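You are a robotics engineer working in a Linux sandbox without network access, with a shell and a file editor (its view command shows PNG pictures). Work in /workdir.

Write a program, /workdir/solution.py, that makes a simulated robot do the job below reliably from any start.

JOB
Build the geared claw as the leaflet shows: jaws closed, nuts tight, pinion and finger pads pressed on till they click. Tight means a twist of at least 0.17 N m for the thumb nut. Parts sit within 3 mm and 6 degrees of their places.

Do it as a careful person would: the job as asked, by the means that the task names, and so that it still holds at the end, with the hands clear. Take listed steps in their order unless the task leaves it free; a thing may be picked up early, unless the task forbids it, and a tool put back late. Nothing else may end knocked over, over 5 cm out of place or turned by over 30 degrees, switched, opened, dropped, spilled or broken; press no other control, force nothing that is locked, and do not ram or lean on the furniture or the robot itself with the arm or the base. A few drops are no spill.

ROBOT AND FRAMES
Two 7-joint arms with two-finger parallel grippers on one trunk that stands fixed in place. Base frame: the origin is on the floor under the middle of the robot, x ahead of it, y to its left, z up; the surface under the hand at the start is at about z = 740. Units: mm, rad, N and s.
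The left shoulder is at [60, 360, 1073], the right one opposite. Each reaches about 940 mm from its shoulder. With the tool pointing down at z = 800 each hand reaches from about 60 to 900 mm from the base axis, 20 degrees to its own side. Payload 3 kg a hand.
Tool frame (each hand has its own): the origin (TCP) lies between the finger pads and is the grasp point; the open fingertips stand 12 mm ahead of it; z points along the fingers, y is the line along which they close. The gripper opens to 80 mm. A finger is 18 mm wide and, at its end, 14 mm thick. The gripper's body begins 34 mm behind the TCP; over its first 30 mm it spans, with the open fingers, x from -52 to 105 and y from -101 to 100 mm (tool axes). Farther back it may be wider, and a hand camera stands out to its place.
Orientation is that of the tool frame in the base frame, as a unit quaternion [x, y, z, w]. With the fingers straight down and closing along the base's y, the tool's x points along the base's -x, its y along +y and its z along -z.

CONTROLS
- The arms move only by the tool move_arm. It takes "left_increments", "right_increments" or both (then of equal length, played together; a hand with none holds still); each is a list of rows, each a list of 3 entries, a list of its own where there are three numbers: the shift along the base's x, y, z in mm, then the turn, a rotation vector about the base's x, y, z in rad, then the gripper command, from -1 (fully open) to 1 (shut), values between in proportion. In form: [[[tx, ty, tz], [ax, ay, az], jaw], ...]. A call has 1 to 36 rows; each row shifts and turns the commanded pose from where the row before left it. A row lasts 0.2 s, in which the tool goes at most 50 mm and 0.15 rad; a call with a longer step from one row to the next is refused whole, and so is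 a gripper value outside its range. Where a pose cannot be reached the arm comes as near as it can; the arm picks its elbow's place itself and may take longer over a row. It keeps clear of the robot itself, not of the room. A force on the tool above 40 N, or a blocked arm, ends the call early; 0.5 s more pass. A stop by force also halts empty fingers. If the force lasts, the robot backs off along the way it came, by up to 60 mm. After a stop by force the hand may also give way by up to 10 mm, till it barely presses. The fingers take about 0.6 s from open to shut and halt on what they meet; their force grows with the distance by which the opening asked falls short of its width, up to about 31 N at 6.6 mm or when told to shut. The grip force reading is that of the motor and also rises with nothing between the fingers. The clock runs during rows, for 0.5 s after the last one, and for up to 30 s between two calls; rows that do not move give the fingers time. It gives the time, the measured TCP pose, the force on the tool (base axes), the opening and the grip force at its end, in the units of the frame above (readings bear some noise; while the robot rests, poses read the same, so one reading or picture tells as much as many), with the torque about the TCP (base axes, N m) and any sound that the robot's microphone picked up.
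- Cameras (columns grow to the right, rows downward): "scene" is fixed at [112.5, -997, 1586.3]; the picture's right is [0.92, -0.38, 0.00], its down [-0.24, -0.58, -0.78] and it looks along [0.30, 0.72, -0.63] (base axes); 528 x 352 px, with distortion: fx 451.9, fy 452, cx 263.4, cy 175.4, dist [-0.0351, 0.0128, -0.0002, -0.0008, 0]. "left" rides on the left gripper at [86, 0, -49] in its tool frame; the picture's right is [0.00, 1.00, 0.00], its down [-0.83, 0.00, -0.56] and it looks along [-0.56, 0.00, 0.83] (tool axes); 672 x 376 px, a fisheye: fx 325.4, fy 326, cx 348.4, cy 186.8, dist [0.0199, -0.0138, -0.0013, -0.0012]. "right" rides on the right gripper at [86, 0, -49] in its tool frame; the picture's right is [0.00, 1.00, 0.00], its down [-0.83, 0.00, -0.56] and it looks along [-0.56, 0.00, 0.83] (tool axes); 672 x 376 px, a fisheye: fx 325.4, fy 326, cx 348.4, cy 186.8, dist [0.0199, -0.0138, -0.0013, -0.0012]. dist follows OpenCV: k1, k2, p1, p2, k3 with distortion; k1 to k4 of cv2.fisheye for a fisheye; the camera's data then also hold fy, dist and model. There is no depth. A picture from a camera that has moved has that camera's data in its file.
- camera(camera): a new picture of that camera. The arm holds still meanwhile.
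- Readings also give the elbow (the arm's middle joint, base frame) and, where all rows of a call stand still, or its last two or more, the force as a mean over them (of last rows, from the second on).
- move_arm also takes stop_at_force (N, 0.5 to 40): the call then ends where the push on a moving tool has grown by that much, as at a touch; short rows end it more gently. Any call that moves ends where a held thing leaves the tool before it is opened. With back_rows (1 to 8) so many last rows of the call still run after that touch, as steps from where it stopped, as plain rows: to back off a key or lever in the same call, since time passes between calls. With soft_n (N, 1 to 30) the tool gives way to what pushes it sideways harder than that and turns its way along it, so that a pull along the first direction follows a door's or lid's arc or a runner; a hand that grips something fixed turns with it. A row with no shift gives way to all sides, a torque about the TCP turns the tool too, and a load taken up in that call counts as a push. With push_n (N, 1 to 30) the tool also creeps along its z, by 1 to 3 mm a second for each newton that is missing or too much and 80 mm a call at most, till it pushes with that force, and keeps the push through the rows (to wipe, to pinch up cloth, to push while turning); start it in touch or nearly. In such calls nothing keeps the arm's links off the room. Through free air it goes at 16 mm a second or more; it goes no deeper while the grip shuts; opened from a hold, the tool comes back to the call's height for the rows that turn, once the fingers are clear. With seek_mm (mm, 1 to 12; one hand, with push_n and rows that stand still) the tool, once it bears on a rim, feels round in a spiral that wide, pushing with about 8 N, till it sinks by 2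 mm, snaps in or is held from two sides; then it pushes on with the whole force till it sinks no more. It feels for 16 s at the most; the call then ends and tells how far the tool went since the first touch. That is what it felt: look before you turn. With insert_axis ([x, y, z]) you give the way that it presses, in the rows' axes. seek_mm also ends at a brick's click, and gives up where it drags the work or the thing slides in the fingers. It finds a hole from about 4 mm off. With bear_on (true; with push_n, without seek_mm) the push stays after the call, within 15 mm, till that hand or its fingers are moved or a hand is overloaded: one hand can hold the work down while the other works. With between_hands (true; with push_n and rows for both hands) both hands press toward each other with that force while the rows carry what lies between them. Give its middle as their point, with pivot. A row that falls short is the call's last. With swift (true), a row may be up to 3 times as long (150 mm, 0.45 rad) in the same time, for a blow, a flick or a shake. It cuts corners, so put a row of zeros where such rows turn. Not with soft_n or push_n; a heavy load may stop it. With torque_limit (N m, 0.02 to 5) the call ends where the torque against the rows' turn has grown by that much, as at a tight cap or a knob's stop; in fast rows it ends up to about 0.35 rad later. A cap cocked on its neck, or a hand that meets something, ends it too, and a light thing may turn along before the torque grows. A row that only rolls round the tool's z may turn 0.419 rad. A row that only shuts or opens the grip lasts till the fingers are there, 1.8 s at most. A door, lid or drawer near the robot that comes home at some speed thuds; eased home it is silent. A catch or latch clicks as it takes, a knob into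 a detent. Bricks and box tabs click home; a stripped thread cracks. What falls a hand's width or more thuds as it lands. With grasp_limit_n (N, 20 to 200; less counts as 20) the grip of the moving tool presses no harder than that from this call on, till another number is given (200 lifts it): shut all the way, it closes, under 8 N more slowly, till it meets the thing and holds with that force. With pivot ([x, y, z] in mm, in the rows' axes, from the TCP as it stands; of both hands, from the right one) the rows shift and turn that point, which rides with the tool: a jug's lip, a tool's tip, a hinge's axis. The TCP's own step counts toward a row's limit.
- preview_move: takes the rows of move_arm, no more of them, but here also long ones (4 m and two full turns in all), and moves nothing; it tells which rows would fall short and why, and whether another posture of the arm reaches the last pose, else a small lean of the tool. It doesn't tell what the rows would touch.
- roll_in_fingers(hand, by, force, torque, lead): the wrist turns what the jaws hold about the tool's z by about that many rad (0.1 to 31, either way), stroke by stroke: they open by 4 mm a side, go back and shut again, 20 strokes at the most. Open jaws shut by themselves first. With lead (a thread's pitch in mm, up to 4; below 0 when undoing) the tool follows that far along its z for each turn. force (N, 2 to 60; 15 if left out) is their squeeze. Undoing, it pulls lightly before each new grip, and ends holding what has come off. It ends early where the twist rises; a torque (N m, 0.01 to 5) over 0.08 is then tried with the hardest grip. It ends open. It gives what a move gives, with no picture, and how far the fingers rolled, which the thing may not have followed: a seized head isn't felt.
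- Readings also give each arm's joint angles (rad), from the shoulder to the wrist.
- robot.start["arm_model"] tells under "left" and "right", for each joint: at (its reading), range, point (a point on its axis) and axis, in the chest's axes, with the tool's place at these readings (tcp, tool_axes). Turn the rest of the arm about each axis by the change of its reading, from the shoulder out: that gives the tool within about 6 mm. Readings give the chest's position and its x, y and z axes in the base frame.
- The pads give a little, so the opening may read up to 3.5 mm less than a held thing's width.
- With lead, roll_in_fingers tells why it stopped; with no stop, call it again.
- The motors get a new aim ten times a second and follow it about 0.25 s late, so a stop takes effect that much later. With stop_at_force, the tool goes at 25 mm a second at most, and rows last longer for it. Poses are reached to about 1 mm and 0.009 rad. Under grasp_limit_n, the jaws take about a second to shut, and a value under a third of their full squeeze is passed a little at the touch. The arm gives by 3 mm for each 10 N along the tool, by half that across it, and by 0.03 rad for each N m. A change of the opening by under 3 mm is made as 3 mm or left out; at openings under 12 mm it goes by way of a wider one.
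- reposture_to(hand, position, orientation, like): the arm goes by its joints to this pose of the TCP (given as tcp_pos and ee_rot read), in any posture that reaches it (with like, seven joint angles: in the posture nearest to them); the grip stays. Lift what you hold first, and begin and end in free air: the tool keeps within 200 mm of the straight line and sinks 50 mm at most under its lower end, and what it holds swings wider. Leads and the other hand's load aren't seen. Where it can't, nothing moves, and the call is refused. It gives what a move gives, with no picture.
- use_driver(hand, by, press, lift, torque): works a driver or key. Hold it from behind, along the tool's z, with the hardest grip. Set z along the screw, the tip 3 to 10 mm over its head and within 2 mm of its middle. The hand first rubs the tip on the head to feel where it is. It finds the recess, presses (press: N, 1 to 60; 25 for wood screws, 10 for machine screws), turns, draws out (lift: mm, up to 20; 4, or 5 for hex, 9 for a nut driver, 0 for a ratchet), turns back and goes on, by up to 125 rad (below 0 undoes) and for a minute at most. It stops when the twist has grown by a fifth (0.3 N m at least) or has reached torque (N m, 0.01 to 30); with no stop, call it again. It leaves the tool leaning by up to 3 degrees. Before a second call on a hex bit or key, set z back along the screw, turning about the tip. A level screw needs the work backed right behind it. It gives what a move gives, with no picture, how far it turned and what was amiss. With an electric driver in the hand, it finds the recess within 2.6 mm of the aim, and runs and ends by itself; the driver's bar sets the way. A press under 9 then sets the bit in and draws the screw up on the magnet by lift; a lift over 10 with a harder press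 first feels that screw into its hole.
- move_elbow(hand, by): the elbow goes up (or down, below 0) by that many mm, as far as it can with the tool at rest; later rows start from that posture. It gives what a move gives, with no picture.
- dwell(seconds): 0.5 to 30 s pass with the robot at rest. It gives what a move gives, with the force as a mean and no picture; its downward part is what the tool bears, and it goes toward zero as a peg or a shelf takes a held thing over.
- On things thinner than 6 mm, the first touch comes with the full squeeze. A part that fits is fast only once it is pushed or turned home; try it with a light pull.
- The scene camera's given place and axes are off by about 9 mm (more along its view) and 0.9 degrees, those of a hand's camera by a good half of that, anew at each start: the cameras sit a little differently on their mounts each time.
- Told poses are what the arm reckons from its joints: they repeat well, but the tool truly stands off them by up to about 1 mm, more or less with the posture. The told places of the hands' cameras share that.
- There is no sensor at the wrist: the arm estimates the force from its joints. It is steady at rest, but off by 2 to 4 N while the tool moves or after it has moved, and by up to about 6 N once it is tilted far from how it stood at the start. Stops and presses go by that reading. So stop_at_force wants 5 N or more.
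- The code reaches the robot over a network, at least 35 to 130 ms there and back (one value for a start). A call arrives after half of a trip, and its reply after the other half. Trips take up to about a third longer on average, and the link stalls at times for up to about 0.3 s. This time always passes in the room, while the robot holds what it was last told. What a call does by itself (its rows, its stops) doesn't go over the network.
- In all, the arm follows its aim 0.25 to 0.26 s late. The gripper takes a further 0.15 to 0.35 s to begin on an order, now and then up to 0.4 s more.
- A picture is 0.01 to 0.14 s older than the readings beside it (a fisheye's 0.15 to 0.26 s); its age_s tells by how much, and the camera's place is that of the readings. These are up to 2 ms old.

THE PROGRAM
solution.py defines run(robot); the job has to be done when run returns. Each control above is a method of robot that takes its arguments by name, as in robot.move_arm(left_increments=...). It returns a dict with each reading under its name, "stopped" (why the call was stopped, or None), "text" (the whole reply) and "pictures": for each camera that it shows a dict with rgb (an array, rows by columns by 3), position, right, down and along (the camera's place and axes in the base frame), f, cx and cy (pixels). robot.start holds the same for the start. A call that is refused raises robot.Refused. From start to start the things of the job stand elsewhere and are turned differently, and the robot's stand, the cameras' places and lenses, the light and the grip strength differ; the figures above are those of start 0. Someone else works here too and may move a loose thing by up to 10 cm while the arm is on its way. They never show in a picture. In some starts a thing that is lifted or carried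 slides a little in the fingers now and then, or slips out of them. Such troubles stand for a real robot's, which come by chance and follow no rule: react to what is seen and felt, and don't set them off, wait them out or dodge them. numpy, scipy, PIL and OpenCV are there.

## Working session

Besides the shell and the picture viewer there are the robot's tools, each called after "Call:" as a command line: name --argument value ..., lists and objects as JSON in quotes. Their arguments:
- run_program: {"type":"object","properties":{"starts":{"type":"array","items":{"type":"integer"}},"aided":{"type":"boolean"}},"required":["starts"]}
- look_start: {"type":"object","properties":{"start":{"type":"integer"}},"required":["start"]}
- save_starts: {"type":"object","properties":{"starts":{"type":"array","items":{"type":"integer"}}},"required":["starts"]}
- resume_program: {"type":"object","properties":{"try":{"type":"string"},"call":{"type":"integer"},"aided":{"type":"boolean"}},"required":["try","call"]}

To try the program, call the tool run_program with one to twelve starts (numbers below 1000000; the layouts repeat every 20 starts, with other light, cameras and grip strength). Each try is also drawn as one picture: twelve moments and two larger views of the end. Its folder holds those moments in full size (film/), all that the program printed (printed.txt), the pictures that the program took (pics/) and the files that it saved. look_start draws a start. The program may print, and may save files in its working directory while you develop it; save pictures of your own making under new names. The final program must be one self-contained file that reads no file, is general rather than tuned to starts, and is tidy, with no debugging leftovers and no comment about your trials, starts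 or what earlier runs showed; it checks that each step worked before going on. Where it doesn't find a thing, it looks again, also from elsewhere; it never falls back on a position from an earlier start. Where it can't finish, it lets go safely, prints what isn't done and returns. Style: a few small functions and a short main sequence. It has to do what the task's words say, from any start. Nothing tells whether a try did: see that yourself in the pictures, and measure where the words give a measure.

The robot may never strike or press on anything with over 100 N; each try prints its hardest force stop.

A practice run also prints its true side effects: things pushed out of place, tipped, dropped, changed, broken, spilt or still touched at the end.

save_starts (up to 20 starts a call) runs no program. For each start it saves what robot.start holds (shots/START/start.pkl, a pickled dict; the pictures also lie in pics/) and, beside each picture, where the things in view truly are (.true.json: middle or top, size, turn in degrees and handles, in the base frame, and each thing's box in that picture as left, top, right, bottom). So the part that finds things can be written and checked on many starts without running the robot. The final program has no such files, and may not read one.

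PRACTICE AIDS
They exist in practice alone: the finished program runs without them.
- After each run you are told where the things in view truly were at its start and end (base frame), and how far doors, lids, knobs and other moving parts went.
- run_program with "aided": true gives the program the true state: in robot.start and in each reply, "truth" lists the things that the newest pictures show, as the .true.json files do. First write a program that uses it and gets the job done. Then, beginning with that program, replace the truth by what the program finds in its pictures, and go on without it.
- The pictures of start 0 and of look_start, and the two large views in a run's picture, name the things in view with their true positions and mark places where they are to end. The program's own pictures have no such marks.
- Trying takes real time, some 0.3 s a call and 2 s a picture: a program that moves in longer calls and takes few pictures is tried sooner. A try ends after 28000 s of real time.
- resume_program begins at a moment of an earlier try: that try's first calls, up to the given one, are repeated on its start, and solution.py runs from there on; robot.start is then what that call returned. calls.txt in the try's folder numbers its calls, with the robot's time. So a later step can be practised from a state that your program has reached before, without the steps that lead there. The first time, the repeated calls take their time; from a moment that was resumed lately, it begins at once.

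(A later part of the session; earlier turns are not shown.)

```bash
cd /workdir && cat src/s1_shapes.py src/s2_vision.py
```

```text
"""Builds the geared claw: finds each part with the hand cameras, fits it, and checks that it sits.

Lengths are in mm and angles in degrees; poses are 4 x 4 matrices. A part's own frame has its
origin under its bore (or middle), z up, and the base's axes once the part is mounted.
"""
from contextlib import suppress
from dataclasses import dataclass
from functools import lru_cache
from itertools import chain, islice, product

import cv2
import numpy as np
from scipy.spatial.transform import Rotation

UP = np.array([0.0, 0.0, 1.0])


class Trouble(Exception):
    """A step did not work out."""


# ---------------------------------------------------------------- geometry

def turn(axes, *degrees):
    return Rotation.from_euler(axes, degrees if len(axes) > 1 else degrees[0], degrees=True).as_matrix()


def pose(position=(0, 0, 0), axes=np.eye(3)):
    matrix = np.eye(4)
    matrix[:3, :3], matrix[:3, 3] = axes, position
    return matrix


def apply(matrix, points):
    return np.asarray(points, float) @ matrix[:3, :3].T + matrix[:3, 3]


def inverse(matrix):
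    return pose(-matrix[:3, 3] @ matrix[:3, :3], matrix[:3, :3].T)


def nudge(change):
    """The pose of a shift (first three numbers) and a rotation vector (last three)."""
    return pose(change[:3], Rotation.from_rotvec(np.radians(change[3:])).as_matrix())


def wrap(angle, period=360.0):
    return (angle + period / 2) % period - period / 2


def heading(vector):
    return np.degrees(np.arctan2(vector[1], vector[0]))


def lean(matrix):
    return np.degrees(np.arccos(np.clip(matrix[2, 2], -1, 1)))


def grid(*axes):
    return np.array(list(product(*axes)), float)


def ring(radius, x=0.0, y=0.0):
    angles = np.linspace(0, 2 * np.pi, max(12, int(2.2 * radius)), endpoint=False)
    return np.stack([x + radius * np.cos(angles), y + radius * np.sin(angles)], 1)


def box(x0, x1, y0, y1):
    return np.array([[x0, y0], [x1, y0], [x1, y1], [x0, y1]], float)


def rounded(x, y, radius):
    rings = np.vstack([ring(radius, a, b) for a, b in grid((radius - x, x - radius), (radius - y, y - radius))])
    return cv2.convexHull(rings.astype(np.float32))[:, 0].astype(float)


def bar(start, end, first_width, last_width):
    start, end = np.array(start, float), np.array(end, float)
    side = np.array([start[1] - end[1], end[0] - start[0]]) / np.linalg.norm(end - start) / 2
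    return np.array([start - side * first_width, end - side * last_width,
                     end + side * last_width, start + side * first_width])


def gear(root, tip, angles):
    spokes = [turn("z", angle)[:2, 0] for angle in angles]
    return [(ring(root), 0, 9)] + [(bar(way * (root - 1), way * tip, 5.3, 2.4), 0, 9) for way in spokes]


def corners(outline, low, high):
    return np.vstack([np.c_[outline, np.full(len(outline), z)] for z in (low, high)])


def prism_edges(outline, low, high, spacing):
    """Rows of point, direction and the normals of the two faces that meet there."""
    rows = []
    sides = np.c_[np.roll(outline, -1, 0) - outline, np.zeros(len(outline))]
    lengths = np.linalg.norm(sides, axis=1)
    normals = np.cross(sides, UP) / lengths[:, None]
    for k, corner in enumerate(outline):
        count = max(1, round(lengths[k] / spacing))
        for share, (z, face) in product((np.arange(count) + 0.5) / count, ((low, -UP), (high, UP))):
            rows.append([np.r_[corner, z] + share * sides[k], sides[k] / lengths[k], normals[k], face])
        for z in np.arange(low + spacing / 2, high - spacing / 3, spacing):
            rows.append([np.r_[corner, z], UP, normals[k], normals[k - 1]])
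    return np.array(rows), normals


class Shape:
    """A union of upright convex prisms (outline, bottom, top), with the rims of its holes.

    Edges at the blunt heights show only as outlines.
    """

    def __init__(self, prisms, holes=(), spacing=2.5, blunt=()):
        self.prisms = prisms
        self.walls = np.zeros((len(prisms), 2 + max(len(prism[0]) for prism in prisms), 4)) + [0, 0, 0, -1]
        edges = []
        for walls, (outline, low, high) in zip(self.walls, prisms):
            rows, normals = prism_edges(outline, low, high, spacing)
            walls[:len(outline)] = np.c_[normals, -(normals[:, :2] * outline).sum(1)]
            walls[-2:] = [[0, 0, 1, -high], [0, 0, -1, low]]
            edges.append(rows)
        self.corners = [corners(*prism) for prism in prisms]
        self.centres = np.array([points.mean(0) for points in self.corners])
        self.radii = np.array([np.linalg.norm(points - points.mean(0), axis=1).max() for points in self.corners])
        edges = np.vstack(edges)
        self.skin = edges[:, 0]
        self.middle = (self.skin.min(0) + self.skin.max(0)) / 2
        self.radius = np.linalg.norm(self.skin - self.middle, axis=1).max()
        upright = edges[:, 1, 2:] > 0.5
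        outside = edges[:, 0] + 0.2 * edges[:, 2] + np.where(upright, 0.2, -0.2) * edges[:, 3]
        edges = [edges[~self.contains(outside)]]
        for outline, z, face in holes:
            rows = prism_edges(outline, z, z, min(spacing, 2.0))[0][::2]
            rows[:, 2:] = face * UP
            edges.append(rows)
        self.edges = np.vstack(edges)
        rim = np.arange(len(self.edges)) >= len(edges[0])
        crease = (self.edges[:, 2] * self.edges[:, 3]).sum(1) < 0.75
        self.sharp = rim | (crease & ~np.isin(self.edges[:, 0, 2], blunt))

    def contains(self, points):
        return (self.walls @ np.c_[points, np.ones(len(points))].T < 0).all(1).any(0)

    def hides(self, points, eye):
        """Which points this shape hides from the eye; all in its own frame."""
        rays = eye - points
        rays /= np.linalg.norm(rays, axis=1)[:, None]
        off_line = np.linalg.norm(np.cross(rays[:, None], self.centres - eye), axis=2)
        ray, prism = np.nonzero(off_line < self.radii)
        walls = self.walls[prism]
        gaps = np.einsum("nwk,nk->nw", walls[..., :3], points[ray]) + walls[..., 3]
        rates = np.einsum("nwk,nk->nw", walls[..., :3], rays[ray]) + 1e-9
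        enter = np.where(rates < 0, -gaps / rates, 0).max(1)
        leave = np.where(rates > 0, -gaps / rates, np.inf).min(1)
        return np.isin(np.arange(len(points)), ray[leave > enter + 0.5])

    def seen_from(self, eye):
        """The edge samples that show from the eye, and which of them lie on an outline."""
        facing = np.einsum("nfk,nk->nf", self.edges[:, 2:], eye - self.edges[:, 0]) > 0
        outline = facing[:, 0] != facing[:, 1]
        shown = np.flatnonzero(outline | (facing.all(1) & self.sharp))
        shown = shown[~self.hides(self.edges[shown, 0], eye)]
        return self.edges[shown], outline[shown]


def bore(radius, low, high, x=0.0, y=0.0):
    return [(ring(radius, x, y), low, -1), (ring(radius, x, y), high, 1)]


def jaw_shape(side, first_tooth):
    elbow, tip = (-48, side * 9.85), (PIN_X, -side * PIN_Y)
    limbs = [bar((0, 0), elbow, 16, 16), bar(elbow, tip, 16, 16), ring(8, *elbow), ring(8, *tip)]
    prisms = gear(20.3, 26.7, first_tooth + 22.5 * np.arange(11)) + [(limb, 0, 9) for limb in limbs]
    return Shape(prisms + [(ring(2.4, *tip), 9, 18)], bore(4.2, 0, 9), 3.5)


def finger_boxes(opening):
    """The fingers in the tool frame, as ranges of x, y and z."""
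    slices = ((9, 0, 14.5, -6, 12), (10, 0, 19, -14, -6), (11, 5, 26, -34, -14))
    return [((-x, x), sorted(side * (opening / 2 + y) for y in (inner, outer)), (back, front))
            for side in (1, -1) for x, inner, outer, back, front in slices]


def box_surfaces(boxes, spacing):
    points = [grid(*(np.linspace(a, b, int((b - a) / spacing) + 2) for a, b in ranges)) for ranges in boxes]
    return np.vstack([block[((block == block.min(0)) | (block == block.max(0))).any(1)] for block in points])


@lru_cache(None)
def finger_faces(opening):
    return grid((-9, -4.5, 0, 4.5, 9), (-opening / 2, opening / 2), np.arange(-13.5, 12.1, 1.5))


@lru_cache(None)
def hand_points(opening):
    """Points on the fingers, the gripper's body, its camera and the wrist, in the tool frame."""
    body = [((-26, 26), (-103, 103), (-100, -32)), ((-53, -26), (-20, 20), (-82, -43)),
            ((72, 94), (-17, 17), (-85, -47)), ((26, 108), (-17, 17), (-98, -64))]
    wrist = [((-66, 66), (-100, 100), (-170, -100)), ((-60, 60), (-60, 60), (-270, -170))]
    return np.vstack([box_surfaces(finger_boxes(opening), 4), box_surfaces(body, 8), box_surfaces(wrist, 30)])


# ---------------------------------------------------------------- the kit

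BOLT_X, BOLT_Y, BOLT_TOP = 18.6, 24.0, 39.0       # from the middle of the base plate's top face
PIN_X, PIN_Y = -85.5, 14.8                        # from a jaw's bore
BOARD_Z, TABLE_Z = -24.0, -38.0                   # from the base plate's top face

BASE = Shape([(rounded(80.7, 55.2, 6), -6, 0), (box(-75.6, -57.6, -50, 50), 0, 10)]
             + [(ring(radius, BOLT_X, y), low, high) for y in (BOLT_Y, -BOLT_Y)
                for radius, low, high in ((4, 0, 20), (3, 20, BOLT_TOP))],
             [(box(54.3, 67.5, 7.1, 30.8), 0, 1)], 4.0)
RAILS = [box(-28, 86, y - 3, y + 3) for y in (-198, -182, 182, 198)] + [
    box(-139, -91, y - 3, y + 3) for y in (-234, -206)]
BOARD = Shape([(box(-190, 130, -310, 310), TABLE_Z, BOARD_Z), (box(-79, 79, -54, 54), BOARD_Z, -6)]
              + [(rail, BOARD_Z, BOARD_Z + 8) for rail in RAILS + [box(-91, 82, -65, 65)]], spacing=40)
LEAFLET = Shape([(box(0, 3, -210, 210), 0, 300)], spacing=10)
SERVO = Shape([(box(-6, 6, -11.3, 11.3), 0, 22.3), (box(-6, 6, -16, 16), 16, 18),
               (ring(5.5, 0, 5.3), 22.3, 26), (ring(2.5, 0, 5.3), 26, 31.5)])
SPACER = Shape([(ring(11), 0, 10)], bore(4.3, 0, 10))
NUT = Shape([(ring(7), 0, 4), (ring(12.3), 4, 13)], bore(3.15, 0, 13))
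PAD = Shape([(ring(8.5), 0, 13), (ring(7.5), 13, 15)], spacing=1.5, blunt=[13],
            holes=5 * bore(2.5, 0, 15)[:1])    # only its hole tells its faces apart, so that counts fivefold
PINION = Shape(gear(14.5, 20.6, range(15, 360, 30)) + [(ring(7), 9, 19)], bore(2.8, 0, 20)[:1])
BRIDGE = Shape([(rounded(12, 40, 5), 0, 6)], bore(3.3, 0, 6, 0, BOLT_Y) + bore(3.3, 0, 6, 0, -BOLT_Y))
RED_JAW, GREEN_JAW = jaw_shape(1, -135), jaw_shape(-1, -101.25)


def attitudes(leans, step, about="y"):
    """Ways to lie, in groups: leant by one angle about an own axis, and turned to every heading."""
    return [[turn("z", yaw) @ turn(about, angle) for yaw in np.arange(0, 360, step)] for angle in leans]


@dataclass(eq=False)
class Kind:
    name: str
    count: int
    shape: Shape
    colour: str
    period: float          # the turn about z that leaves it the same; 0 if it is round
    two_faced: bool        # whether either face may be up
    ways: list             # groups of attitudes in which it may lie, the usual one first
    grips: list            # point between the pads, heading of the tool, width there; the first for seating
    steady: float = 20     # the lean from which it safely falls back upright


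ROUND_WAYS = attitudes((0, 180), 360) + attitudes((30, 50, 70, 90, 115, 145), 20)
JAW_WAYS = attitudes((0, -10, 10), 7.5) + attitudes((180, 90, -90), 7.5, "x")
SERVOS = Kind("servo", 1, SERVO, "blue", 360, False, attitudes((0, 90, -90), 15) + attitudes((75, -75), 15, "x"),
              [((0, 0, 23), 90, 12), ((0, 0, 16), 0, 32), ((0, 0, 6), 0, 22.6)], 6)
SPACERS = Kind("spacer", 2, SPACER, "white", 0, True, ROUND_WAYS[:1] + ROUND_WAYS[2:6], [((0, 0, 5), 0, 22)], 40)
NUTS = Kind("thumb nut", 2, NUT, "brass", 0, False, ROUND_WAYS, [((0, 0, 8.5), 0, 24.5)], 40)
PADS = Kind("finger pad", 2, PAD, "black", 0, False, ROUND_WAYS[:2] + attitudes((45, 90), 20), [((0, 0, 7), 0, 17)])
PINIONS = Kind("pinion", 1, PINION, "white", 30, False,
               [attitudes((0,), 7.5)[0][:4]] + attitudes((25, 90, 145, 180), 20),
               [((0, 0, 15), 0, 14), ((0, 0, 4.5), 15, 41)], 55)
BRIDGES = Kind("bridge", 1, BRIDGE, "orange", 180, True, attitudes((0, 90), 7.5), [((0, 0, 3), 90, 24)])
RED_JAWS = Kind("red jaw", 1, RED_JAW, "red", 360, False, JAW_WAYS, [((-32, 6.6, 4.5), -11.6, 16)])
GREEN_JAWS = Kind("green jaw", 1, GREEN_JAW, "green", 360, False, JAW_WAYS, [((-32, -6.6, 4.5), 11.6, 16)])
KINDS = (RED_JAWS, GREEN_JAWS, SERVOS, PINIONS, BRIDGES, NUTS, SPACERS, PADS)


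# ---------------------------------------------------------------- seeing

MOUNT = pose([86, 0, -49], turn("zy", 90, -34.12))    # a hand camera in its tool frame
BOARD_COLOUR = np.array([180.0, 153.0, 107.0])
COLOURS = {                                           # ranges of hue, saturation and value
    "white": ((-999, 999), (-9, 0.2), (95, 999)),
    "black": ((-999, 999), (-9, 0.45), (-99, 55)),
    "blue": ((-150, -110), (0.45, 9), (30, 999)),
    "red": ((-20, 11), (0.45, 9), (50, 999)),
    "green": ((95, 175), (0.25, 9), (35, 999)),
    "brass": ((33, 70), (0.66, 9), (45, 999)),
    "orange": ((29.5, 41), (0.49, 0.72), (85, 999)),
}


class Lens:
    """What is learnt about one hand camera: how it sits on its mount, and its white balance."""

    def __init__(self):
        self.skew, self.gain = np.eye(4), np.ones(3)


class View:
    """One fisheye picture of a hand camera."""

    def __init__(self, picture, tcp, opening, lens):
        self.rgb, self.lens = picture["rgb"].astype(np.float32), lens
        self.focal = np.array([picture["f"], picture["fy"]])
        self.centre = np.array([picture["cx"], picture["cy"]])
        self.warp = [*picture["dist"][3::-1], 1.0]
        axes = Rotation.from_matrix(np.array([picture[way] for way in ("right", "down", "along")]).T)
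        self.tool = pose(tcp, axes.as_matrix() @ MOUNT[:3, :3].T)
        self.opening = opening
        self.prepare()

    def prepare(self):
        """Works out what depends on the lens; to be repeated when that is known better."""
        self.free = self.clear_of_fingers()
        self.ridges = self.edge_field()
        self.last_colour = {}

    @property
    def camera(self):
        return self.tool @ MOUNT @ self.lens.skew

    @property
    def eye(self):
        return self.camera[:3, 3]

    def project(self, points, skew=np.eye(4)):
        local = apply(inverse(self.camera @ skew), points)
        radius = np.hypot(local[..., 0], local[..., 1]) + 1e-9
        angle = np.arctan2(radius, local[..., 2])
        bent = angle * np.polyval(self.warp, np.minimum(angle, 1.3) ** 2)
        return self.centre + self.focal * local[..., :2] * (bent / radius)[..., None]

    def onto(self, pixels, z):
        """Where the rays through these pixels meet the level plane at height z."""
        flat = (np.asarray(pixels, float) - self.centre) / self.focal
        bent = angle = np.linalg.norm(flat, axis=-1, keepdims=True) + 1e-9
        for _ in range(5):
            angle = bent / np.polyval(self.warp, angle ** 2)
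        rays = np.concatenate([flat * np.sin(angle) / bent, np.cos(angle)], -1) @ self.camera[:3, :3].T
        return self.eye + rays * (z - self.eye[2]) / np.minimum(rays[..., 2:], -0.01)

    def clear_of_fingers(self):
        free = np.zeros(self.rgb.shape[:2], np.uint8)
        cv2.circle(free, tuple(int(c) for c in self.centre), 315, 1, -1)
        free[:4] = free[-4:] = free[:, -4:] = 0
        for ranges in finger_boxes(self.opening + 1):
            hull = cv2.convexHull(self.project(apply(self.tool, grid(*ranges))).astype(np.int32))
            cv2.fillConvexPoly(free, hull, 0)
        return cv2.erode(free, np.ones((5, 5), np.uint8)).astype(np.float32)

    def edge_field(self):
        """Per pixel the doubled angle of the edge there, as a vector of length up to one."""
        smooth = cv2.GaussianBlur(np.sqrt(self.rgb + 10) * 22, None, 0.8)
        dx, dy = (cv2.Sobel(smooth, -1, k, 1 - k, scale=1 / 8) for k in (1, 0))
        xx, yy, xy = (dx * dx).sum(2), (dy * dy).sum(2), (dx * dy).sum(2)
        return np.dstack([xx - yy, 2 * xy]) * (self.free / (xx + yy + 60))[..., None]

    def colour(self, name):
        """Per pixel, from 0 to 1, how much it has this colour."""
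        if name not in self.last_colour:
            balanced = cv2.GaussianBlur(self.rgb, None, 0.7) * self.lens.gain.astype(np.float32)
            hsv = cv2.cvtColor(balanced, cv2.COLOR_RGB2HSV)
            hsv[..., 0] = wrap(hsv[..., 0])
            low, high = np.array(COLOURS[name], np.float32).T
            inside = np.minimum(hsv - low, high - hsv) / np.float32([4, 0.1, 20])
            self.last_colour = {name: np.clip(inside.min(2) + 0.5, 0, 1) * self.free}
        return self.last_colour[name]

    def sample(self, image, pixels):
        pixels = np.asarray(pixels, np.float32)
        flat = np.atleast_3d(pixels.reshape(-1, *pixels.shape[-2:]))
        values = cv2.remap(image, flat[..., 0], flat[..., 1], cv2.INTER_LINEAR)
        return values.reshape(pixels.shape[:-1] + image.shape[2:])

    def shows(self, points):
        return self.sample(self.free, self.project(np.atleast_2d(points))) > 0.99

    def trace(self, shape, where, others=()):
        """A shape's edges as they would show: own points, pixels, outward normals, outline flags."""
        edges, outline = shape.seen_from(apply(inverse(where), self.eye))
        points = apply(where, edges[:, 0])
        shown = self.shows(points)
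        for other, at in others:
            shown &= ~other.hides(apply(inverse(at), points), apply(inverse(at), self.eye))
        edges, pixels = edges[shown], self.project(points[shown])
        along, out = (self.project(apply(where, edges[:, 0] + 0.2 * way)) - pixels
                      for way in (edges[:, 1], edges[:, 2] + edges[:, 3]))
        normals = along[:, ::-1] * [1, -1] / (np.linalg.norm(along, axis=1)[:, None] + 1e-9)
        normals *= np.where((normals * out).sum(1) < 0, -1, 1)[:, None]
        return edges[:, 0], pixels, normals, outline[shown]

    def nearest_edges(self, pixels, normals, reach):
        """How far along each normal the picture's edge lies, and whether there is one."""
        steps = np.arange(-reach - 1, reach + 1.01, 0.25)
        lines = pixels[:, None] + steps[:, None] * normals[:, None]
        profile = sum(self.sample(self.rgb, lines + k * normals[:, None, ::-1] * [1, -1]) for k in (-1, 0, 1)) / 3
        slope, steps = np.linalg.norm(profile[:, 6:] - profile[:, :-6], axis=2), steps[4:-4]
        before, here, after = slope[:, :-2], slope[:, 1:-1], slope[:, 2:]
        peaks = np.where((here >= before) & (here >= after), here, 0)
        best = np.arange(len(pixels)), np.argmax(peaks ** 0.7 * np.exp(-(steps / reach) ** 2), 1)
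        bend = np.minimum(before[best] - 2 * here[best] + after[best], -1e-6)
        return steps[best[1]] + 0.125 * (before[best] - after[best]) / bend, peaks[best] > 10


def doubled(normals):
    return np.c_[normals[:, 0] ** 2 - normals[:, 1] ** 2, 2 * normals[:, 0] * normals[:, 1]]


def support(shape, where, views, others=()):
    """How well the pictures bear out each edge sample of a shape at this pose, from -1 to 1."""
    scores = [np.zeros(0)]
    for view in views:
        _, pixels, normals, _ = view.trace(shape, where, others)
        if len(pixels):
            scores.append((view.sample(view.ridges, pixels) * doubled(normals)).sum(1))
    return np.concatenate(scores)


def fit(shape, where, views, slack, others=(), pivot=None, reaches=(3, 2, 1.5), lens_slack=(0,) * 6):
    """Moves a pose until the shape's edges lie on the pictures' edges.

    slack is how far the pose may be off along and about the pivot's axes; with lens_slack the
    camera's seat on its mount is corrected as well.
    """
    slack = np.r_[slack, lens_slack].astype(float)
    loose, pivot = slack > 0, pose(apply(where, shape.middle)) if pivot is None else pivot

    def changed(values):
        change = np.zeros(12)
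        change[loose] = values * slack[loose]
        return pivot @ nudge(change[:6]) @ inverse(pivot) @ where, nudge(change[6:])

    def misses(values):
        moved, skew = changed(values)
        return np.concatenate([((view.project(apply(moved, points), skew) - pixels) * normals).sum(1)
                               for view, points, pixels, normals in pairs] + [np.zeros(0)])

    values, lens, seat = np.zeros(loose.sum()), views[0].lens, views[0].lens.skew
    for reach in reaches:
        pairs = []
        for view in views:
            points, pixels, normals, _ = view.trace(shape, changed(values)[0], others)
            if len(points):
                offsets, found = view.nearest_edges(pixels, normals, reach)
                pairs.append((view, points[found], (pixels + offsets[:, None] * normals)[found], normals[found]))
        lens.skew = seat
        values = robust_step(misses, values, reach / 4)
        lens.skew = seat @ changed(values)[1]
    return changed(values)[0]


def robust_step(misses, values, scale):
    """One Gauss-Newton step that discounts misses beyond the scale and keeps the values small."""
    errors, unit = misses(values), np.eye(len(values))
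    slopes = np.array([(misses(values + 0.01 * way) - errors) / 0.01 for way in unit])
    step, weights = 0 * values, 1 / (1 + (errors / scale / 3) ** 2)
    for _ in range(8):
        step = -np.linalg.solve(slopes * weights @ slopes.T + 0.5 * unit, slopes * weights @ errors + 0.5 * values)
        weights = 1 / (1 + ((errors + step @ slopes) / scale) ** 2)
    return values + step


def search(shape, colour, guesses, views, shifts, others=()):
    """Slides each guessed pose over the shifts; gives (score, pose) for each, the best first."""
    scores = np.zeros((len(guesses), len(shifts)))
    middle = apply(guesses[0], shape.middle)
    for view in views:
        zoom = min(1.0, float(np.linalg.norm(view.eye - middle) / view.focal[0]))
        field = cv2.GaussianBlur(np.dstack([view.ridges, view.colour(colour)]), None, 0.8 / zoom)
        field = cv2.warpAffine(field / zoom ** 0.5, zoom * np.eye(2, 3), field.shape[1::-1])
        moves = zoom * (view.project(middle + shifts) - view.project(middle))
        margin = int(np.abs(moves).max()) + 2
        for score, guess in zip(scores, guesses):
            _, pixels, normals, outline = view.trace(shape, guess, others)
            if len(pixels):
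                score += view.sample(correlate(field, zoom * pixels, normals, outline, margin), moves + margin)
    best = [(score.max(), pose(shifts[score.argmax()]) @ guess) for score, guess in zip(scores, guesses)]
    return sorted(best, key=lambda entry: -entry[0])


def correlate(field, pixels, normals, outline, margin):
    """The match of traced edges, and of the colour step across the outline, for each pixel shift."""
    corner = np.floor(pixels.min(0)) - 4
    size = (np.ceil(pixels.max(0)) + 5 - corner).astype(int)
    stencil = np.zeros((size[1], size[0], 3), np.float32)
    columns, rows = np.round(pixels - corner).astype(int).T
    np.add.at(stencil[..., :2], (rows, columns), doubled(normals))
    for side in (1, -1):
        columns, rows = np.round(pixels - corner + 2 * side * normals)[outline].astype(int).T
        np.add.at(stencil[..., 2], (rows, columns), -0.5 * side)
    window = cv2.warpAffine(field, np.c_[np.eye(2), margin - corner], tuple(size + 2 * margin))
    return cv2.matchTemplate(window, stencil, cv2.TM_CCORR) - 0.15 * len(pixels)


def levelled(shape, where):
    """The nearest pose with the part's axis plumb."""
    axis = where[:3, 2] * np.sign(where[2, 2])
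    pivot = pose(apply(where, shape.middle))
    return pivot @ nudge(np.r_[0, 0, 0, np.degrees(np.cross(axis, UP))]) @ inverse(pivot) @ where


def overturned(shape, where):
    return where @ pose(shape.middle, turn("y", 180)) @ pose(-shape.middle)


def plainest(kind, where):
    """Of the poses that look alike, the one with its top up and, if round, its y level."""
    if kind.two_faced and where[2, 2] < 0:
        where = overturned(kind.shape, where)
    if not kind.period:
        spin = heading(where[2, :2]) if abs(where[2, 2]) < 0.999 else -heading(where[:, 0]) * where[2, 2]
        where = where @ pose(axes=turn("z", spin))
    return where


def match(shape, where, views, others=()):
    scores = support(shape, where, views, others)
    return scores.sum() / (len(scores) + 5)


def sunk(shape, where, others):
    """The share of a shape that would lie inside the other things."""
    points = apply(where, shape.middle + 0.9 * (shape.skin - shape.middle)) + 2.5 * UP
    return sum(other.contains(apply(inverse(at), points)).mean() for other, at in others)


def recognise(kind, middle, views, others, reach=12):
    """The pose of a part of this kind near a point, however it lies, and how well it matches."""
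    def rated(where):
        scores = support(shape, where, views, others) - 2 * sunk(shape, where, others)
        return (scores - 0.3).sum(), scores.sum() / (len(scores) + 5), where

    shape, found = kind.shape, []
    sideways = np.linspace(-reach, reach, 21)
    shifts = grid(sideways, sideways, np.arange(-12, 13, 2))
    for group in kind.ways:
        guesses = [pose(middle - way @ shape.middle, way) for way in group]
        for _, where in search(shape, kind.colour, guesses, views, shifts, others)[:2]:
            where = fit(shape, where, views, (3, 3, 3, 12, 12, 12), others)
            if abs(wrap(lean(where), 180)) < 7:
                where = fit(shape, levelled(shape, where), views, (2, 2, 2, 0, 0, 5), others)
            found.append(rated(where))
        _, quality, where = max(found, key=lambda entry: entry[0])
        if len(found) > 1 and quality > (0.55 if kind.period else 0.68) and abs(where[2, 2]) > 0.999:
            break
    if abs(where[2, 2]) < 0.999:
        ends = (fit(shape, way, views, (3, 3, 3, 12, 12, 12), others, reaches=(4, 3, 2, 1.5))
                for way in (where, overturned(shape, where)))
        _, quality, where = max(map(rated, ends), key=lambda entry: entry[0])
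    return plainest(kind, where), quality


def blobs(view, kind, z):
    """Where the rays to patches of a kind's colour and of about its size meet the height z."""
    mask = cv2.morphologyEx((view.colour(kind.colour) > 0.5).astype(np.uint8), cv2.MORPH_OPEN, np.ones((3, 3)))
    for contour in cv2.findContours(mask, cv2.RETR_LIST, cv2.CHAIN_APPROX_NONE)[0]:
        outline = view.onto(contour[:, 0], z)[:, :2].astype(np.float32)
        centre, sides, _ = cv2.minAreaRect(outline)
        if 0.5 < max(sides) / kind.shape.radius < 3.2 and cv2.contourArea(contour, True) < 0:
            yield np.r_[centre, z]


def vote(views, marks, places, yaws):
    """For each yaw the place where marks (colour, points, weight) agree best; the best pose first."""
    ranked = []
    for yaw in yaws:
        scores = np.zeros(len(places))
        for view, (colour, points, weight) in product(views, marks):
            pixels = view.project(places[:, None] + points @ turn("z", yaw).T)
            scores += weight * view.sample(view.colour(colour), pixels).mean(1)
        ranked.append((scores.max(), pose(places[scores.argmax()], turn("z", yaw))))
    return [where for _, where in sorted(ranked, key=lambda entry: -entry[0])]
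```

```bash
cd /workdir && cat src/s3_motion.py src/s4_bench.py
```

```text
# ---------------------------------------------------------------- moving

DOWN = turn("y", 180)


def attitude(yaw, tilt=0.0, roll=0.0):
    """Fingers down, turned by yaw; a positive tilt raises the camera's side."""
    return turn("ZYX", yaw, tilt, roll) @ DOWN


def angles_of(tool):
    (xx, _, _), (yx, _, _), (zx, zy, zz) = tool[:3, :3] @ DOWN.T
    return np.degrees([np.arctan2(yx, xx), -np.arcsin(np.clip(zx, -1, 1)), np.arctan2(zy, zz)])


def raised(where, by):
    return pose(by * UP) @ where


class Hand:
    def __init__(self, robot, side):
        self.robot, self.side, self.reply = robot, side, robot.start
        self.sign = 1 if side == "left" else -1
        self.shoulder = np.array([60.0, 360.0 * self.sign, 1073.0])
        self.home = pose([430, 440 * self.sign, 1250], DOWN)
        self.lens, self.opening = Lens(), 80.0
        self.load = None    # the part in the fingers and its pose in the tool frame
        self.clicks = 0     # push fits heard going home, less those heard popping out

    def call(self, control, **arguments):
        """Runs a control of the robot, listening for clicks."""
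        try:
            reply = getattr(self.robot, control)(**arguments)
        except self.robot.Refused as refusal:
            raise Trouble(f"{control} was refused: {refusal}") from None
        heard = "".join(line for line in reply["text"].splitlines() if line.startswith("heard"))
        self.clicks += heard.count("snap") + heard.count("click") - heard.count("pop")
        return reply

    def act(self, control, **arguments):
        """Runs a control that moves, minding the load."""
        self.reply = self.call(control, **arguments)
        if self.load and (self.width < 3 or "left the tool" in str(self.reply["stopped"])):
            self.load = None
            raise Trouble("it has slipped out of the fingers")

    def read(self, name):
        return np.array(self.reply[f"{self.side}_{name}"], float)

    @property
    def tool(self):
        return pose(self.read("tcp_pos"), Rotation.from_quat(self.read("ee_rot")).as_matrix())

    @property
    def width(self):
        return float(self.read("grip_width"))

    def easy_yaw(self, tool):
        """The yaw that puts the last joint in the middle of its range."""
        return heading(tool[:3, 3] - self.shoulder) - 45 * self.sign

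    def twist(self, tool):
        return wrap(angles_of(tool)[0] - self.easy_yaw(tool))

    def strain(self, tool):
        """How hard a pose is for the arm by reach, wrist turn and wrist bend; beyond 1 it is too hard."""
        axis = tool[:3, 2]
        flange = tool[:3, 3] - 207 * axis - self.shoulder
        across = flange - (flange @ axis) * axis
        wrist = flange - 88 * across / np.linalg.norm(across)
        reach, out = np.linalg.norm(wrist), np.hypot(*wrist[:2])
        bend = np.arccos(np.clip((reach ** 2 + 393 ** 2 - 327 ** 2) / (2 * 393 * reach), -1, 1))
        forearm = np.arctan2(wrist[2], out) - bend + 0.21
        straightness = np.degrees(forearm - np.arctan2(axis[2], axis[:2] @ wrist[:2] / out))
        return max(abs(reach - 470) / 238, abs(self.twist(tool)) / 145, (50 - straightness) / 45)

    def path(self, goals, step=48.0, swing=7.5):
        """Poses from here through the goals, turning the way that the wrist allows."""
        poses = [self.tool]
        near = self.easy_yaw(self.tool) + self.sign * (np.degrees(self.read("joint angles")[6]) + 45)
        last = angles_of(self.tool)
        last[0] = near + wrap(last[0] - near)
        for goal in goals:
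            start, angles = poses[-1][:3, 3], angles_of(goal)
            near = last[0] if abs(wrap(angles[0] - last[0])) < 10 else self.easy_yaw(goal)
            angles[0] = near + wrap(angles[0] - near)
            count = max(np.linalg.norm(goal[:3, 3] - start) / step, np.abs(angles - last).sum() / swing)
            for share in np.linspace(0, 1, int(count) + 2)[1:]:
                poses.append(pose(start + share * (goal[:3, 3] - start), attitude(*last + share * (angles - last))))
            last = angles
        return poses

    def rows(self, poses):
        turns = (Rotation.from_matrix(b[:3, :3] @ a[:3, :3].T).as_rotvec() for a, b in zip(poses, poses[1:]))
        return [[(b - a)[:3, 3].tolist(), spin.tolist(), 1 - self.opening / 40]
                for a, b, spin in zip(poses, poses[1:], turns)]

    def play(self, poses, **options):
        """Runs through the poses; gives the reason if the arm stopped early."""
        rows = self.rows(poses)
        for first in range(0, len(rows), 36):
            self.act("move_arm", **{f"{self.side}_increments": rows[first:first + 36]}, **options)
            if self.reply["stopped"]:
                break
        return self.reply["stopped"]

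    def move(self, *goals, step=48.0):
        for way in (goals, goals[-1:]):
            poses = self.path(way, step)
            stopped = self.play(poses + poses[-1:] * 2)
            if stopped:
                raise Trouble(f"the {self.side} hand was stopped: {stopped}")
            if np.linalg.norm((self.tool - goals[-1])[:3, 3]) < 4:
                return
        raise Trouble(f"the {self.side} hand does not get there")

    def reaches(self, *goals):
        rows = self.rows(self.path(goals, 150, 30))
        with suppress(Trouble):
            return "short" not in self.call("preview_move", **{f"{self.side}_increments": rows[:36]})["text"]
        return False

    def lower(self, goal, step=3.0):
        """Feels its way straight down to the goal; gives the height that is left."""
        for _ in range(3):
            height = self.tool[2, 3] - goal[2, 3]
            stopped = self.play(self.path([raised(goal, max(height - 2, 0)), goal], step), stop_at_force=7)
            left = self.tool[2, 3] - goal[2, 3]
            if not stopped or min(left, height - left) < 1.5:
                break
        return left

    def stay(self, rows, **options):
        self.play([self.tool] * (rows + 1), **options)

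    def grip(self, opening):
        self.opening = float(opening)
        self.stay(4)

    def look(self):
        picture = self.call("camera", camera=self.side)["pictures"][self.side]
        return View(picture, self.read("tcp_pos"), self.width, self.lens)

    def contorted(self):
        return np.abs(self.read("joint angles")[[2, 4]]).max() > 0.9

    def straighten(self, tool):
        """Goes by the joints to this pose, with the elbow on top."""
        bearing = heading(tool[:3, 3] - self.shoulder)
        like = np.radians([-self.sign * bearing, 0, 0, 120, 0, 55, self.sign * self.twist(tool) - 45])
        with suppress(Trouble):
            self.reply = self.call("reposture_to", hand=self.side, position=tool[:3, 3].tolist(), like=like.tolist(),
                                   orientation=Rotation.from_matrix(tool[:3, :3]).as_quat().tolist())


class Relief:
    """The height of everything on the table, each thing widened by a margin."""

    ORIGIN = np.array([50.0, -800.0])

    def __init__(self, solids, floor, margin):
        slabs = [apply(where, corners(outline, z, min(z + 10, high))) for shape, where in solids
                 for outline, low, high in shape.prisms for z in np.arange(low, high, 10)]
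        self.heights = np.full((1600, 1150), floor, np.float32)
        for slab in sorted(slabs, key=lambda slab: slab[:, 2].max()):
            hull = cv2.convexHull(np.round(slab[:, :2] - self.ORIGIN).astype(np.int32))
            cv2.fillConvexPoly(self.heights, hull, float(slab[:, 2].max()))
            cv2.polylines(self.heights, [hull], True, float(slab[:, 2].max()), max(1, 2 * margin))

    def at(self, points):
        columns, rows = np.round(points[..., :2] - self.ORIGIN).astype(int).T
        return self.heights[rows.clip(0, 1599), columns.clip(0, 1149)]

    def clears(self, tool, opening, gap=1.4):
        points = apply(tool, hand_points(round(opening)))
        return (points[:, 2] - self.at(points)).min() > gap


# ---------------------------------------------------------------- the bench

@dataclass(eq=False)
class Part:
    kind: Kind
    where: np.ndarray
    seat: np.ndarray = None

    @property
    def middle(self):
        return apply(self.where, self.kind.shape.middle)


class Bench:
    """The two hands, and what is known of the things in front of them."""

    def __init__(self, robot):
        self.hands = [Hand(robot, side) for side in ("right", "left")]
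        self.board = self.base = self.leaflet = self.busy = None
        self.parts, self.mounted = [], {}
        self.vain = []      # the kinds and places for which a close look found nothing

    def level(self, z):
        return self.base[2, 3] + z

    def solids(self, without=None):
        fixed = [(BOARD, self.board), (BASE, self.base), (LEAFLET, pose([-3, 0, 0]) @ self.leaflet)]
        return fixed + [(part.kind.shape, part.where) for part in self.parts if part is not without]

    def around(self, point, without=None):
        """The things that could hide something at this point."""
        return [(shape, where) for shape, where in self.solids(without)
                if np.linalg.norm(apply(where, shape.middle) - point) < shape.radius + 80 and shape is not LEAFLET]

    def relief(self, margin, without=None):
        return Relief(self.solids(without), self.level(TABLE_Z), margin)

    def over(self, tool):
        """The pose above this one from which the hand and its load pass over everything."""
        return raised(tool, max(0, self.level(BOLT_TOP + 48) - tool[2, 3]))

    def route(self, hand, start, goal):
        """Up, across and down; the wrist turns with the fingers plumb, clear of the leaflet and in reach."""
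        relief, ends = self.relief(8), [self.over(start), self.over(goal)]
        yaws = np.linspace(*(hand.easy_yaw(end) + hand.twist(end) for end in ends), 3)

        def awkward(tool):
            turned = (pose(tool[:3, 3], attitude(yaw)) for yaw in range(0, 360, 45))
            return max(hand.strain(tool), 1) + sum(not relief.clears(each, 80) for each in turned)

        across = [min((pose(point + [shift, 0, 0], attitude(yaw)) for shift in (0, -40, 40, -80, 80, -130)), key=awkward)
                  for point, yaw in zip(np.linspace(*ends, 3)[:, :3, 3], yaws)]
        return [ends[0], *across, ends[1], goal]

    def unwind(self, hand):
        """An arm that has wound itself up would swing its elbow out; it takes a plain posture first."""
        if hand.contorted():
            clear = raised(hand.tool, max(0, self.level(BOLT_TOP + 110) - hand.tool[2, 3]))
            hand.play(hand.path([clear]))
            hand.straighten(clear)

    def park(self, hand):
        if np.linalg.norm((hand.tool - hand.home)[:3, 3]) > 20:
            if self.leaflet is None:
                hand.play(hand.path([hand.home]))
            else:
                self.unwind(hand)
                hand.play(hand.path(self.route(hand, hand.tool, hand.home)))
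        if np.linalg.norm((hand.tool - hand.home)[:3, 3]) > 20:
            hand.straighten(hand.home)

    def make_way(self, hand):
        for other in self.hands:
            if other is not hand:
                self.park(other)
        self.unwind(hand)
        self.busy = hand

    def travel(self, hand, goal):
        self.make_way(hand)
        hand.move(*self.route(hand, hand.tool, goal))

    def remoteness(self, points):
        """Nought on and beside the board, one at 400 mm further out."""
        beyond = np.abs(apply(inverse(self.board), points)[..., :2] + [30, 0]) - [200, 350]
        return np.maximum(beyond.max(-1), 0) / 400

    def clicks(self):
        return sum(hand.clicks for hand in self.hands)

    def loose(self, kind):
        return [part for part in self.parts if part.kind is kind and part not in self.mounted.values()]


def aimed(target, distance, yaw, tilt):
    """The tool pose from which the camera looks at the target from that distance."""
    axes = attitude(yaw, tilt)
    return pose(target - axes @ apply(MOUNT, distance * UP), axes)


def find_base(bench):
    """Looks over the table from above until the base shows."""
    strip, plate = grid([-67], range(-40, 41, 16), [10]), grid((-40, 0, 70), (-40, -10, 45), [0])
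    beside = np.vstack([strip + [20, 0, -10], strip - [20, 0, 10], plate])
    marks = [("white", strip, 2), ("white", beside, -2), ("orange", plate, 1)]
    places = grid(range(300, 800, 7), range(-400, 400, 7), [740 - TABLE_Z])
    for (x, y), hand in product(((460, 60), (360, 200), (580, 200)), bench.hands):
        for each in bench.hands:
            bench.park(each)
        hand.move(pose([x, y * hand.sign, 1090], attitude(0, 5)))
        views = [hand.look()]
        for base in vote(views, marks, places, range(-180, 180, 12))[:10]:
            base = fit(BASE, base, views, (9, 9, 5, 0, 0, 9), reaches=(8, 6, 4, 3, 2))
            if match(BASE, base, views) > 0.55:
                bench.board = bench.base = base
                return find_leaflet(bench, views)
    raise Trouble("the base was not found")


def find_leaflet(bench, views):
    """The leaflet is a wide white sheet that leans back behind the board."""
    leaning, across = pose(axes=turn("y", 27)), range(-195, 196, 39)
    sheet = apply(leaning, grid([0], across, (8, 50)))
    edge = np.vstack([grid([-8], across, [0]), apply(leaning, grid([0], (-218, 218), (10, 40, 70)))])
    marks = [("white", sheet, 1), ("white", edge, -1)]
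    start = np.r_[bench.base[:2, 3], bench.level(TABLE_Z)]
    foot = vote(views, marks, start + grid(range(120, 400, 8), range(-200, 201, 20), [0]), range(-30, 31, 3))[0]
    yaws = heading(foot[:, 0]) + np.arange(-3, 3.1, 0.75)
    foot = vote(views, marks, foot[:3, 3] + grid(range(-16, 17, 2), range(-24, 25, 4), [0]), yaws)[0]
    bench.leaflet = foot @ leaning


def look_from(bench, hand, stands):
    """A picture from each stand (x and y from the base, distance, yaw, tilt) that the arm can take."""
    views, relief, hand.opening = [], bench.relief(10), 80.0
    for x, y, distance, yaw, tilt in stands:
        target = bench.base[:3, 3] + [x, y * hand.sign, 0]
        for tool in (aimed(target, distance, yaw * hand.sign, tilt - less) for less in (0, 10, 20)):
            if hand.strain(tool) < 1 and relief.clears(raised(tool, -15), 80):
                bench.travel(hand, tool)
                views.append(hand.look())
                break
    return views


NEAR_STANDS = ((0, 0, 215, 0, 0), (0, 0, 200, 0, 28), (0, 0, 190, -90, 28), (0, 0, 200, -90, -20), (0, 0, 190, -150, 0))
WIDE_STANDS = ((90, 30, 250, -90, 0), (70, 190, 300, 0, 0), (-90, 240, 300, 0, 20), (-110, 60, 300, 0, 20))


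def calibrate(bench, hand):
    """Learns from views of the base how the hand's camera really sits; gives those views."""
    views = look_from(bench, hand, NEAR_STANDS + WIDE_STANDS)
    base = fit(BASE, bench.base, views, (9, 9, 5, 0, 0, 3), reaches=(20, 16, 12, 8, 5, 3, 2, 1.5),
               lens_slack=(8, 8, 8, 1.5, 1.5, 1.5))
    wood = apply(base, grid(range(-160, 120, 20), (-280, -260, -140, -120, 120, 140, 260, 280), [BOARD_Z]))
    tones = np.vstack([view.sample(view.rgb, view.project(wood))[view.shows(wood)] for view in views])
    hand.lens.gain = BOARD_COLOUR / np.median(tones, axis=0)
    for view in views:
        view.prepare()
    if match(BASE, base, views) < 0.55:
        raise Trouble(f"the {hand.side} camera's views of the base do not agree")
    bench.board = bench.base = base
    return views


def sightings(bench, kind, views):
    """Places where several views show a patch like this kind, the most seen first."""
    eyes, points = [], []
    for view in views:
        for point in blobs(view, kind, bench.level(BOARD_Z + 5)):
            x, y, _ = apply(inverse(bench.base), point)
            if abs(x) < 330 and abs(y) < 600 and not hidden(point, view.eye, [(LEAFLET, bench.leaflet)]):
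                eyes.append(view.eye)
                points.append(point)
    points = np.reshape(points, (-1, 3))
    slopes = points - np.reshape(eyes, (-1, 3))
    levels = points + np.arange(-12, 70, 3)[:, None, None] * slopes / slopes[:, 2:]
    while levels.shape[1]:
        gaps = np.linalg.norm(levels[:, :, None] - levels[:, None], axis=3) / (5 + 0.3 * kind.shape.radius)
        odd = 0.01 * np.abs(levels[..., 2] - bench.level(BOARD_Z + 5)) + 5 * bench.remoteness(levels)
        votes = np.exp(-gaps ** 2).sum(2) - odd
        level, best = np.unravel_index(votes.argmax(), votes.shape)
        yield levels[level, gaps[level, best] < 1].mean(0)
        levels = levels[:, gaps[level, best] > 1.5]


def hidden(point, eye, others):
    """Whether most of a small patch round the point is out of sight."""
    patch = point + grid((-6, 6), (-6, 6), [0])
    return any(shape.hides(apply(inverse(at), patch), apply(inverse(at), eye)).sum() > 2 for shape, at in others)


def best_views(views, point, others, count=4):
    """The views that show a point from nearest by, of one camera if possible."""
    shown = [view for view in views if view.shows(point)[0] and not hidden(point, view.eye, others)]
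    shown.sort(key=lambda view: np.linalg.norm(view.eye - point))
    alike = [view for view in shown if view.lens is shown[0].lens]
    return (alike if len(alike) > 2 else shown)[:count]


def look_again(bench, times):
    """New views of the table, each time from somewhat other places."""
    spread, aside = ((1, 0), (1.3, 35), (1.7, -35))[times % 3]
    stands = [(x + aside, y * spread, *rest) for x, y, *rest in NEAR_STANDS[:1] + WIDE_STANDS]
    return [view for hand in bench.hands for view in look_from(bench, hand, stands)]


def filling(kind, where, views):
    """How much of a part at this pose would show in its kind's colour."""
    inner = apply(where, np.vstack([(outer + 2 * mid) / 3 for outer, mid in zip(kind.shape.corners, kind.shape.centres)]))
    return np.mean([view.sample(view.colour(kind.colour), view.project(inner)).mean() for view in views])


def credit(bench, part, quality, views):
    """How much speaks for a find: its edges, its colour, its place, and no vain look there before."""
    vain = sum(kind is part.kind and np.linalg.norm(point - part.middle) < 25 for kind, point in bench.vain)
    return quality + min(filling(part.kind, part.where, views), 0.6) / 2 - bench.remoteness(part.middle) - 0.15 * vain


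SURE, LIKELY = 0.68, 0.3    # credits of a find


def finds(bench, kind, views, earlier):
    """(credit, part) for places where a part of this kind may lie, until enough of them are sure."""
    relief, found = bench.relief(0), []
    wanted = kind.count - sum(part.kind is kind for part in bench.parts)
    for point in chain(earlier, islice(sightings(bench, kind, views), 10)):
        sure = [part for score, part in found if score > SURE]
        if len(sure) >= wanted:
            break
        point[2] = max(point[2], min(relief.at(point), bench.level(0)) + 5)
        others = bench.around(point)
        seen = best_views(views, point + 4 * UP, others)
        alike = [part for part in bench.parts + sure if part.kind.colour == kind.colour]
        if len(seen) > 1 and all(np.linalg.norm(part.middle - point) > 14 for part in alike):
            where, quality = recognise(kind, point, seen, others, 8 + 0.2 * kind.shape.radius)
            found.append((credit(bench, Part(kind, where), quality, seen), Part(kind, where)))
    return found


def adopt(bench, found, least):
    """Takes the best finds for parts, as far as they are wanted and do not lie inside other things."""
    for score, part in sorted(found, key=lambda entry: -entry[0]):
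        alike = [other for other in bench.parts if other.kind is part.kind]
        apart = all(np.linalg.norm(other.middle - part.middle) > 12 for other in alike)
        free = score > SURE or sunk(part.kind.shape, part.where, bench.around(part.middle)) < 0.25
        if score > least and len(alike) < part.kind.count and apart and free:
            bench.parts.append(part)


def survey(bench, views):
    """Finds all loose parts anew, trying first where they were."""
    earlier = {kind: [part.middle for part in bench.loose(kind)] for kind in KINDS}
    bench.parts, found = list(bench.mounted.values()), []
    for kind in KINDS:
        found += finds(bench, kind, views, earlier[kind])
        adopt(bench, found, SURE)
    adopt(bench, found, LIKELY)


def take_stock(bench):
    find_base(bench)
    views = [view for hand in bench.hands for view in calibrate(bench, hand)]
    find_leaflet(bench, views)
    survey(bench, views)


def close_views(bench, hand, point, others=()):
    """Views of a point from nearby, each from a direction far from those before it."""
    relief, options = bench.relief(8), []
    height = bench.over(pose(point))[2, 3] - MOUNT[2, 3] - point[2]
    for yaw, slant in product(range(0, 360, 15), (12, 27, 42)):
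        way = turn("z", yaw) @ [-np.tan(np.radians(slant)), 0, 1]
        tool = pose(point + height * way - attitude(yaw) @ MOUNT[:3, 3], attitude(yaw))
        if hand.strain(tool) < 0.98 and relief.clears(tool, 80) and not hidden(point, point + height * way, others):
            options.append((tool, way / np.linalg.norm(way)))
    apart = np.array([way[2] for _, way in options])
    for _ in options:
        tool, taken = options[np.argmax(apart - [0.25 * hand.strain(tool) for tool, _ in options])]
        apart = np.minimum(apart, [np.linalg.norm(way - taken) for _, way in options])
        hand.opening = 80.0
        bench.travel(hand, tool)
        yield hand.look()


def examine(bench, part):
    """Looks at a loose part from close by until its pose is sure; gives the views."""
    for hand in sorted(bench.hands, key=lambda hand: abs(np.linalg.norm(part.middle - hand.shoulder) - 560)):
        views, others = [], bench.around(part.middle, part)
        for view in islice(close_views(bench, hand, part.middle, others), 4):
            views.append(view)
            if len(views) > 1:
                where, quality = recognise(part.kind, part.middle, views, others)
                needed = 0.5 if lean(where) < 1 else 0.35 if len(views) == 4 else 1
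                if quality > needed and filling(part.kind, where, views) > 0.1:
                    part.where = where
                    return views
        if len(views) > 1:
            break
    bench.vain.append((part.kind, part.middle))
    raise Trouble(f"the {part.kind.name} is not where it was")
```

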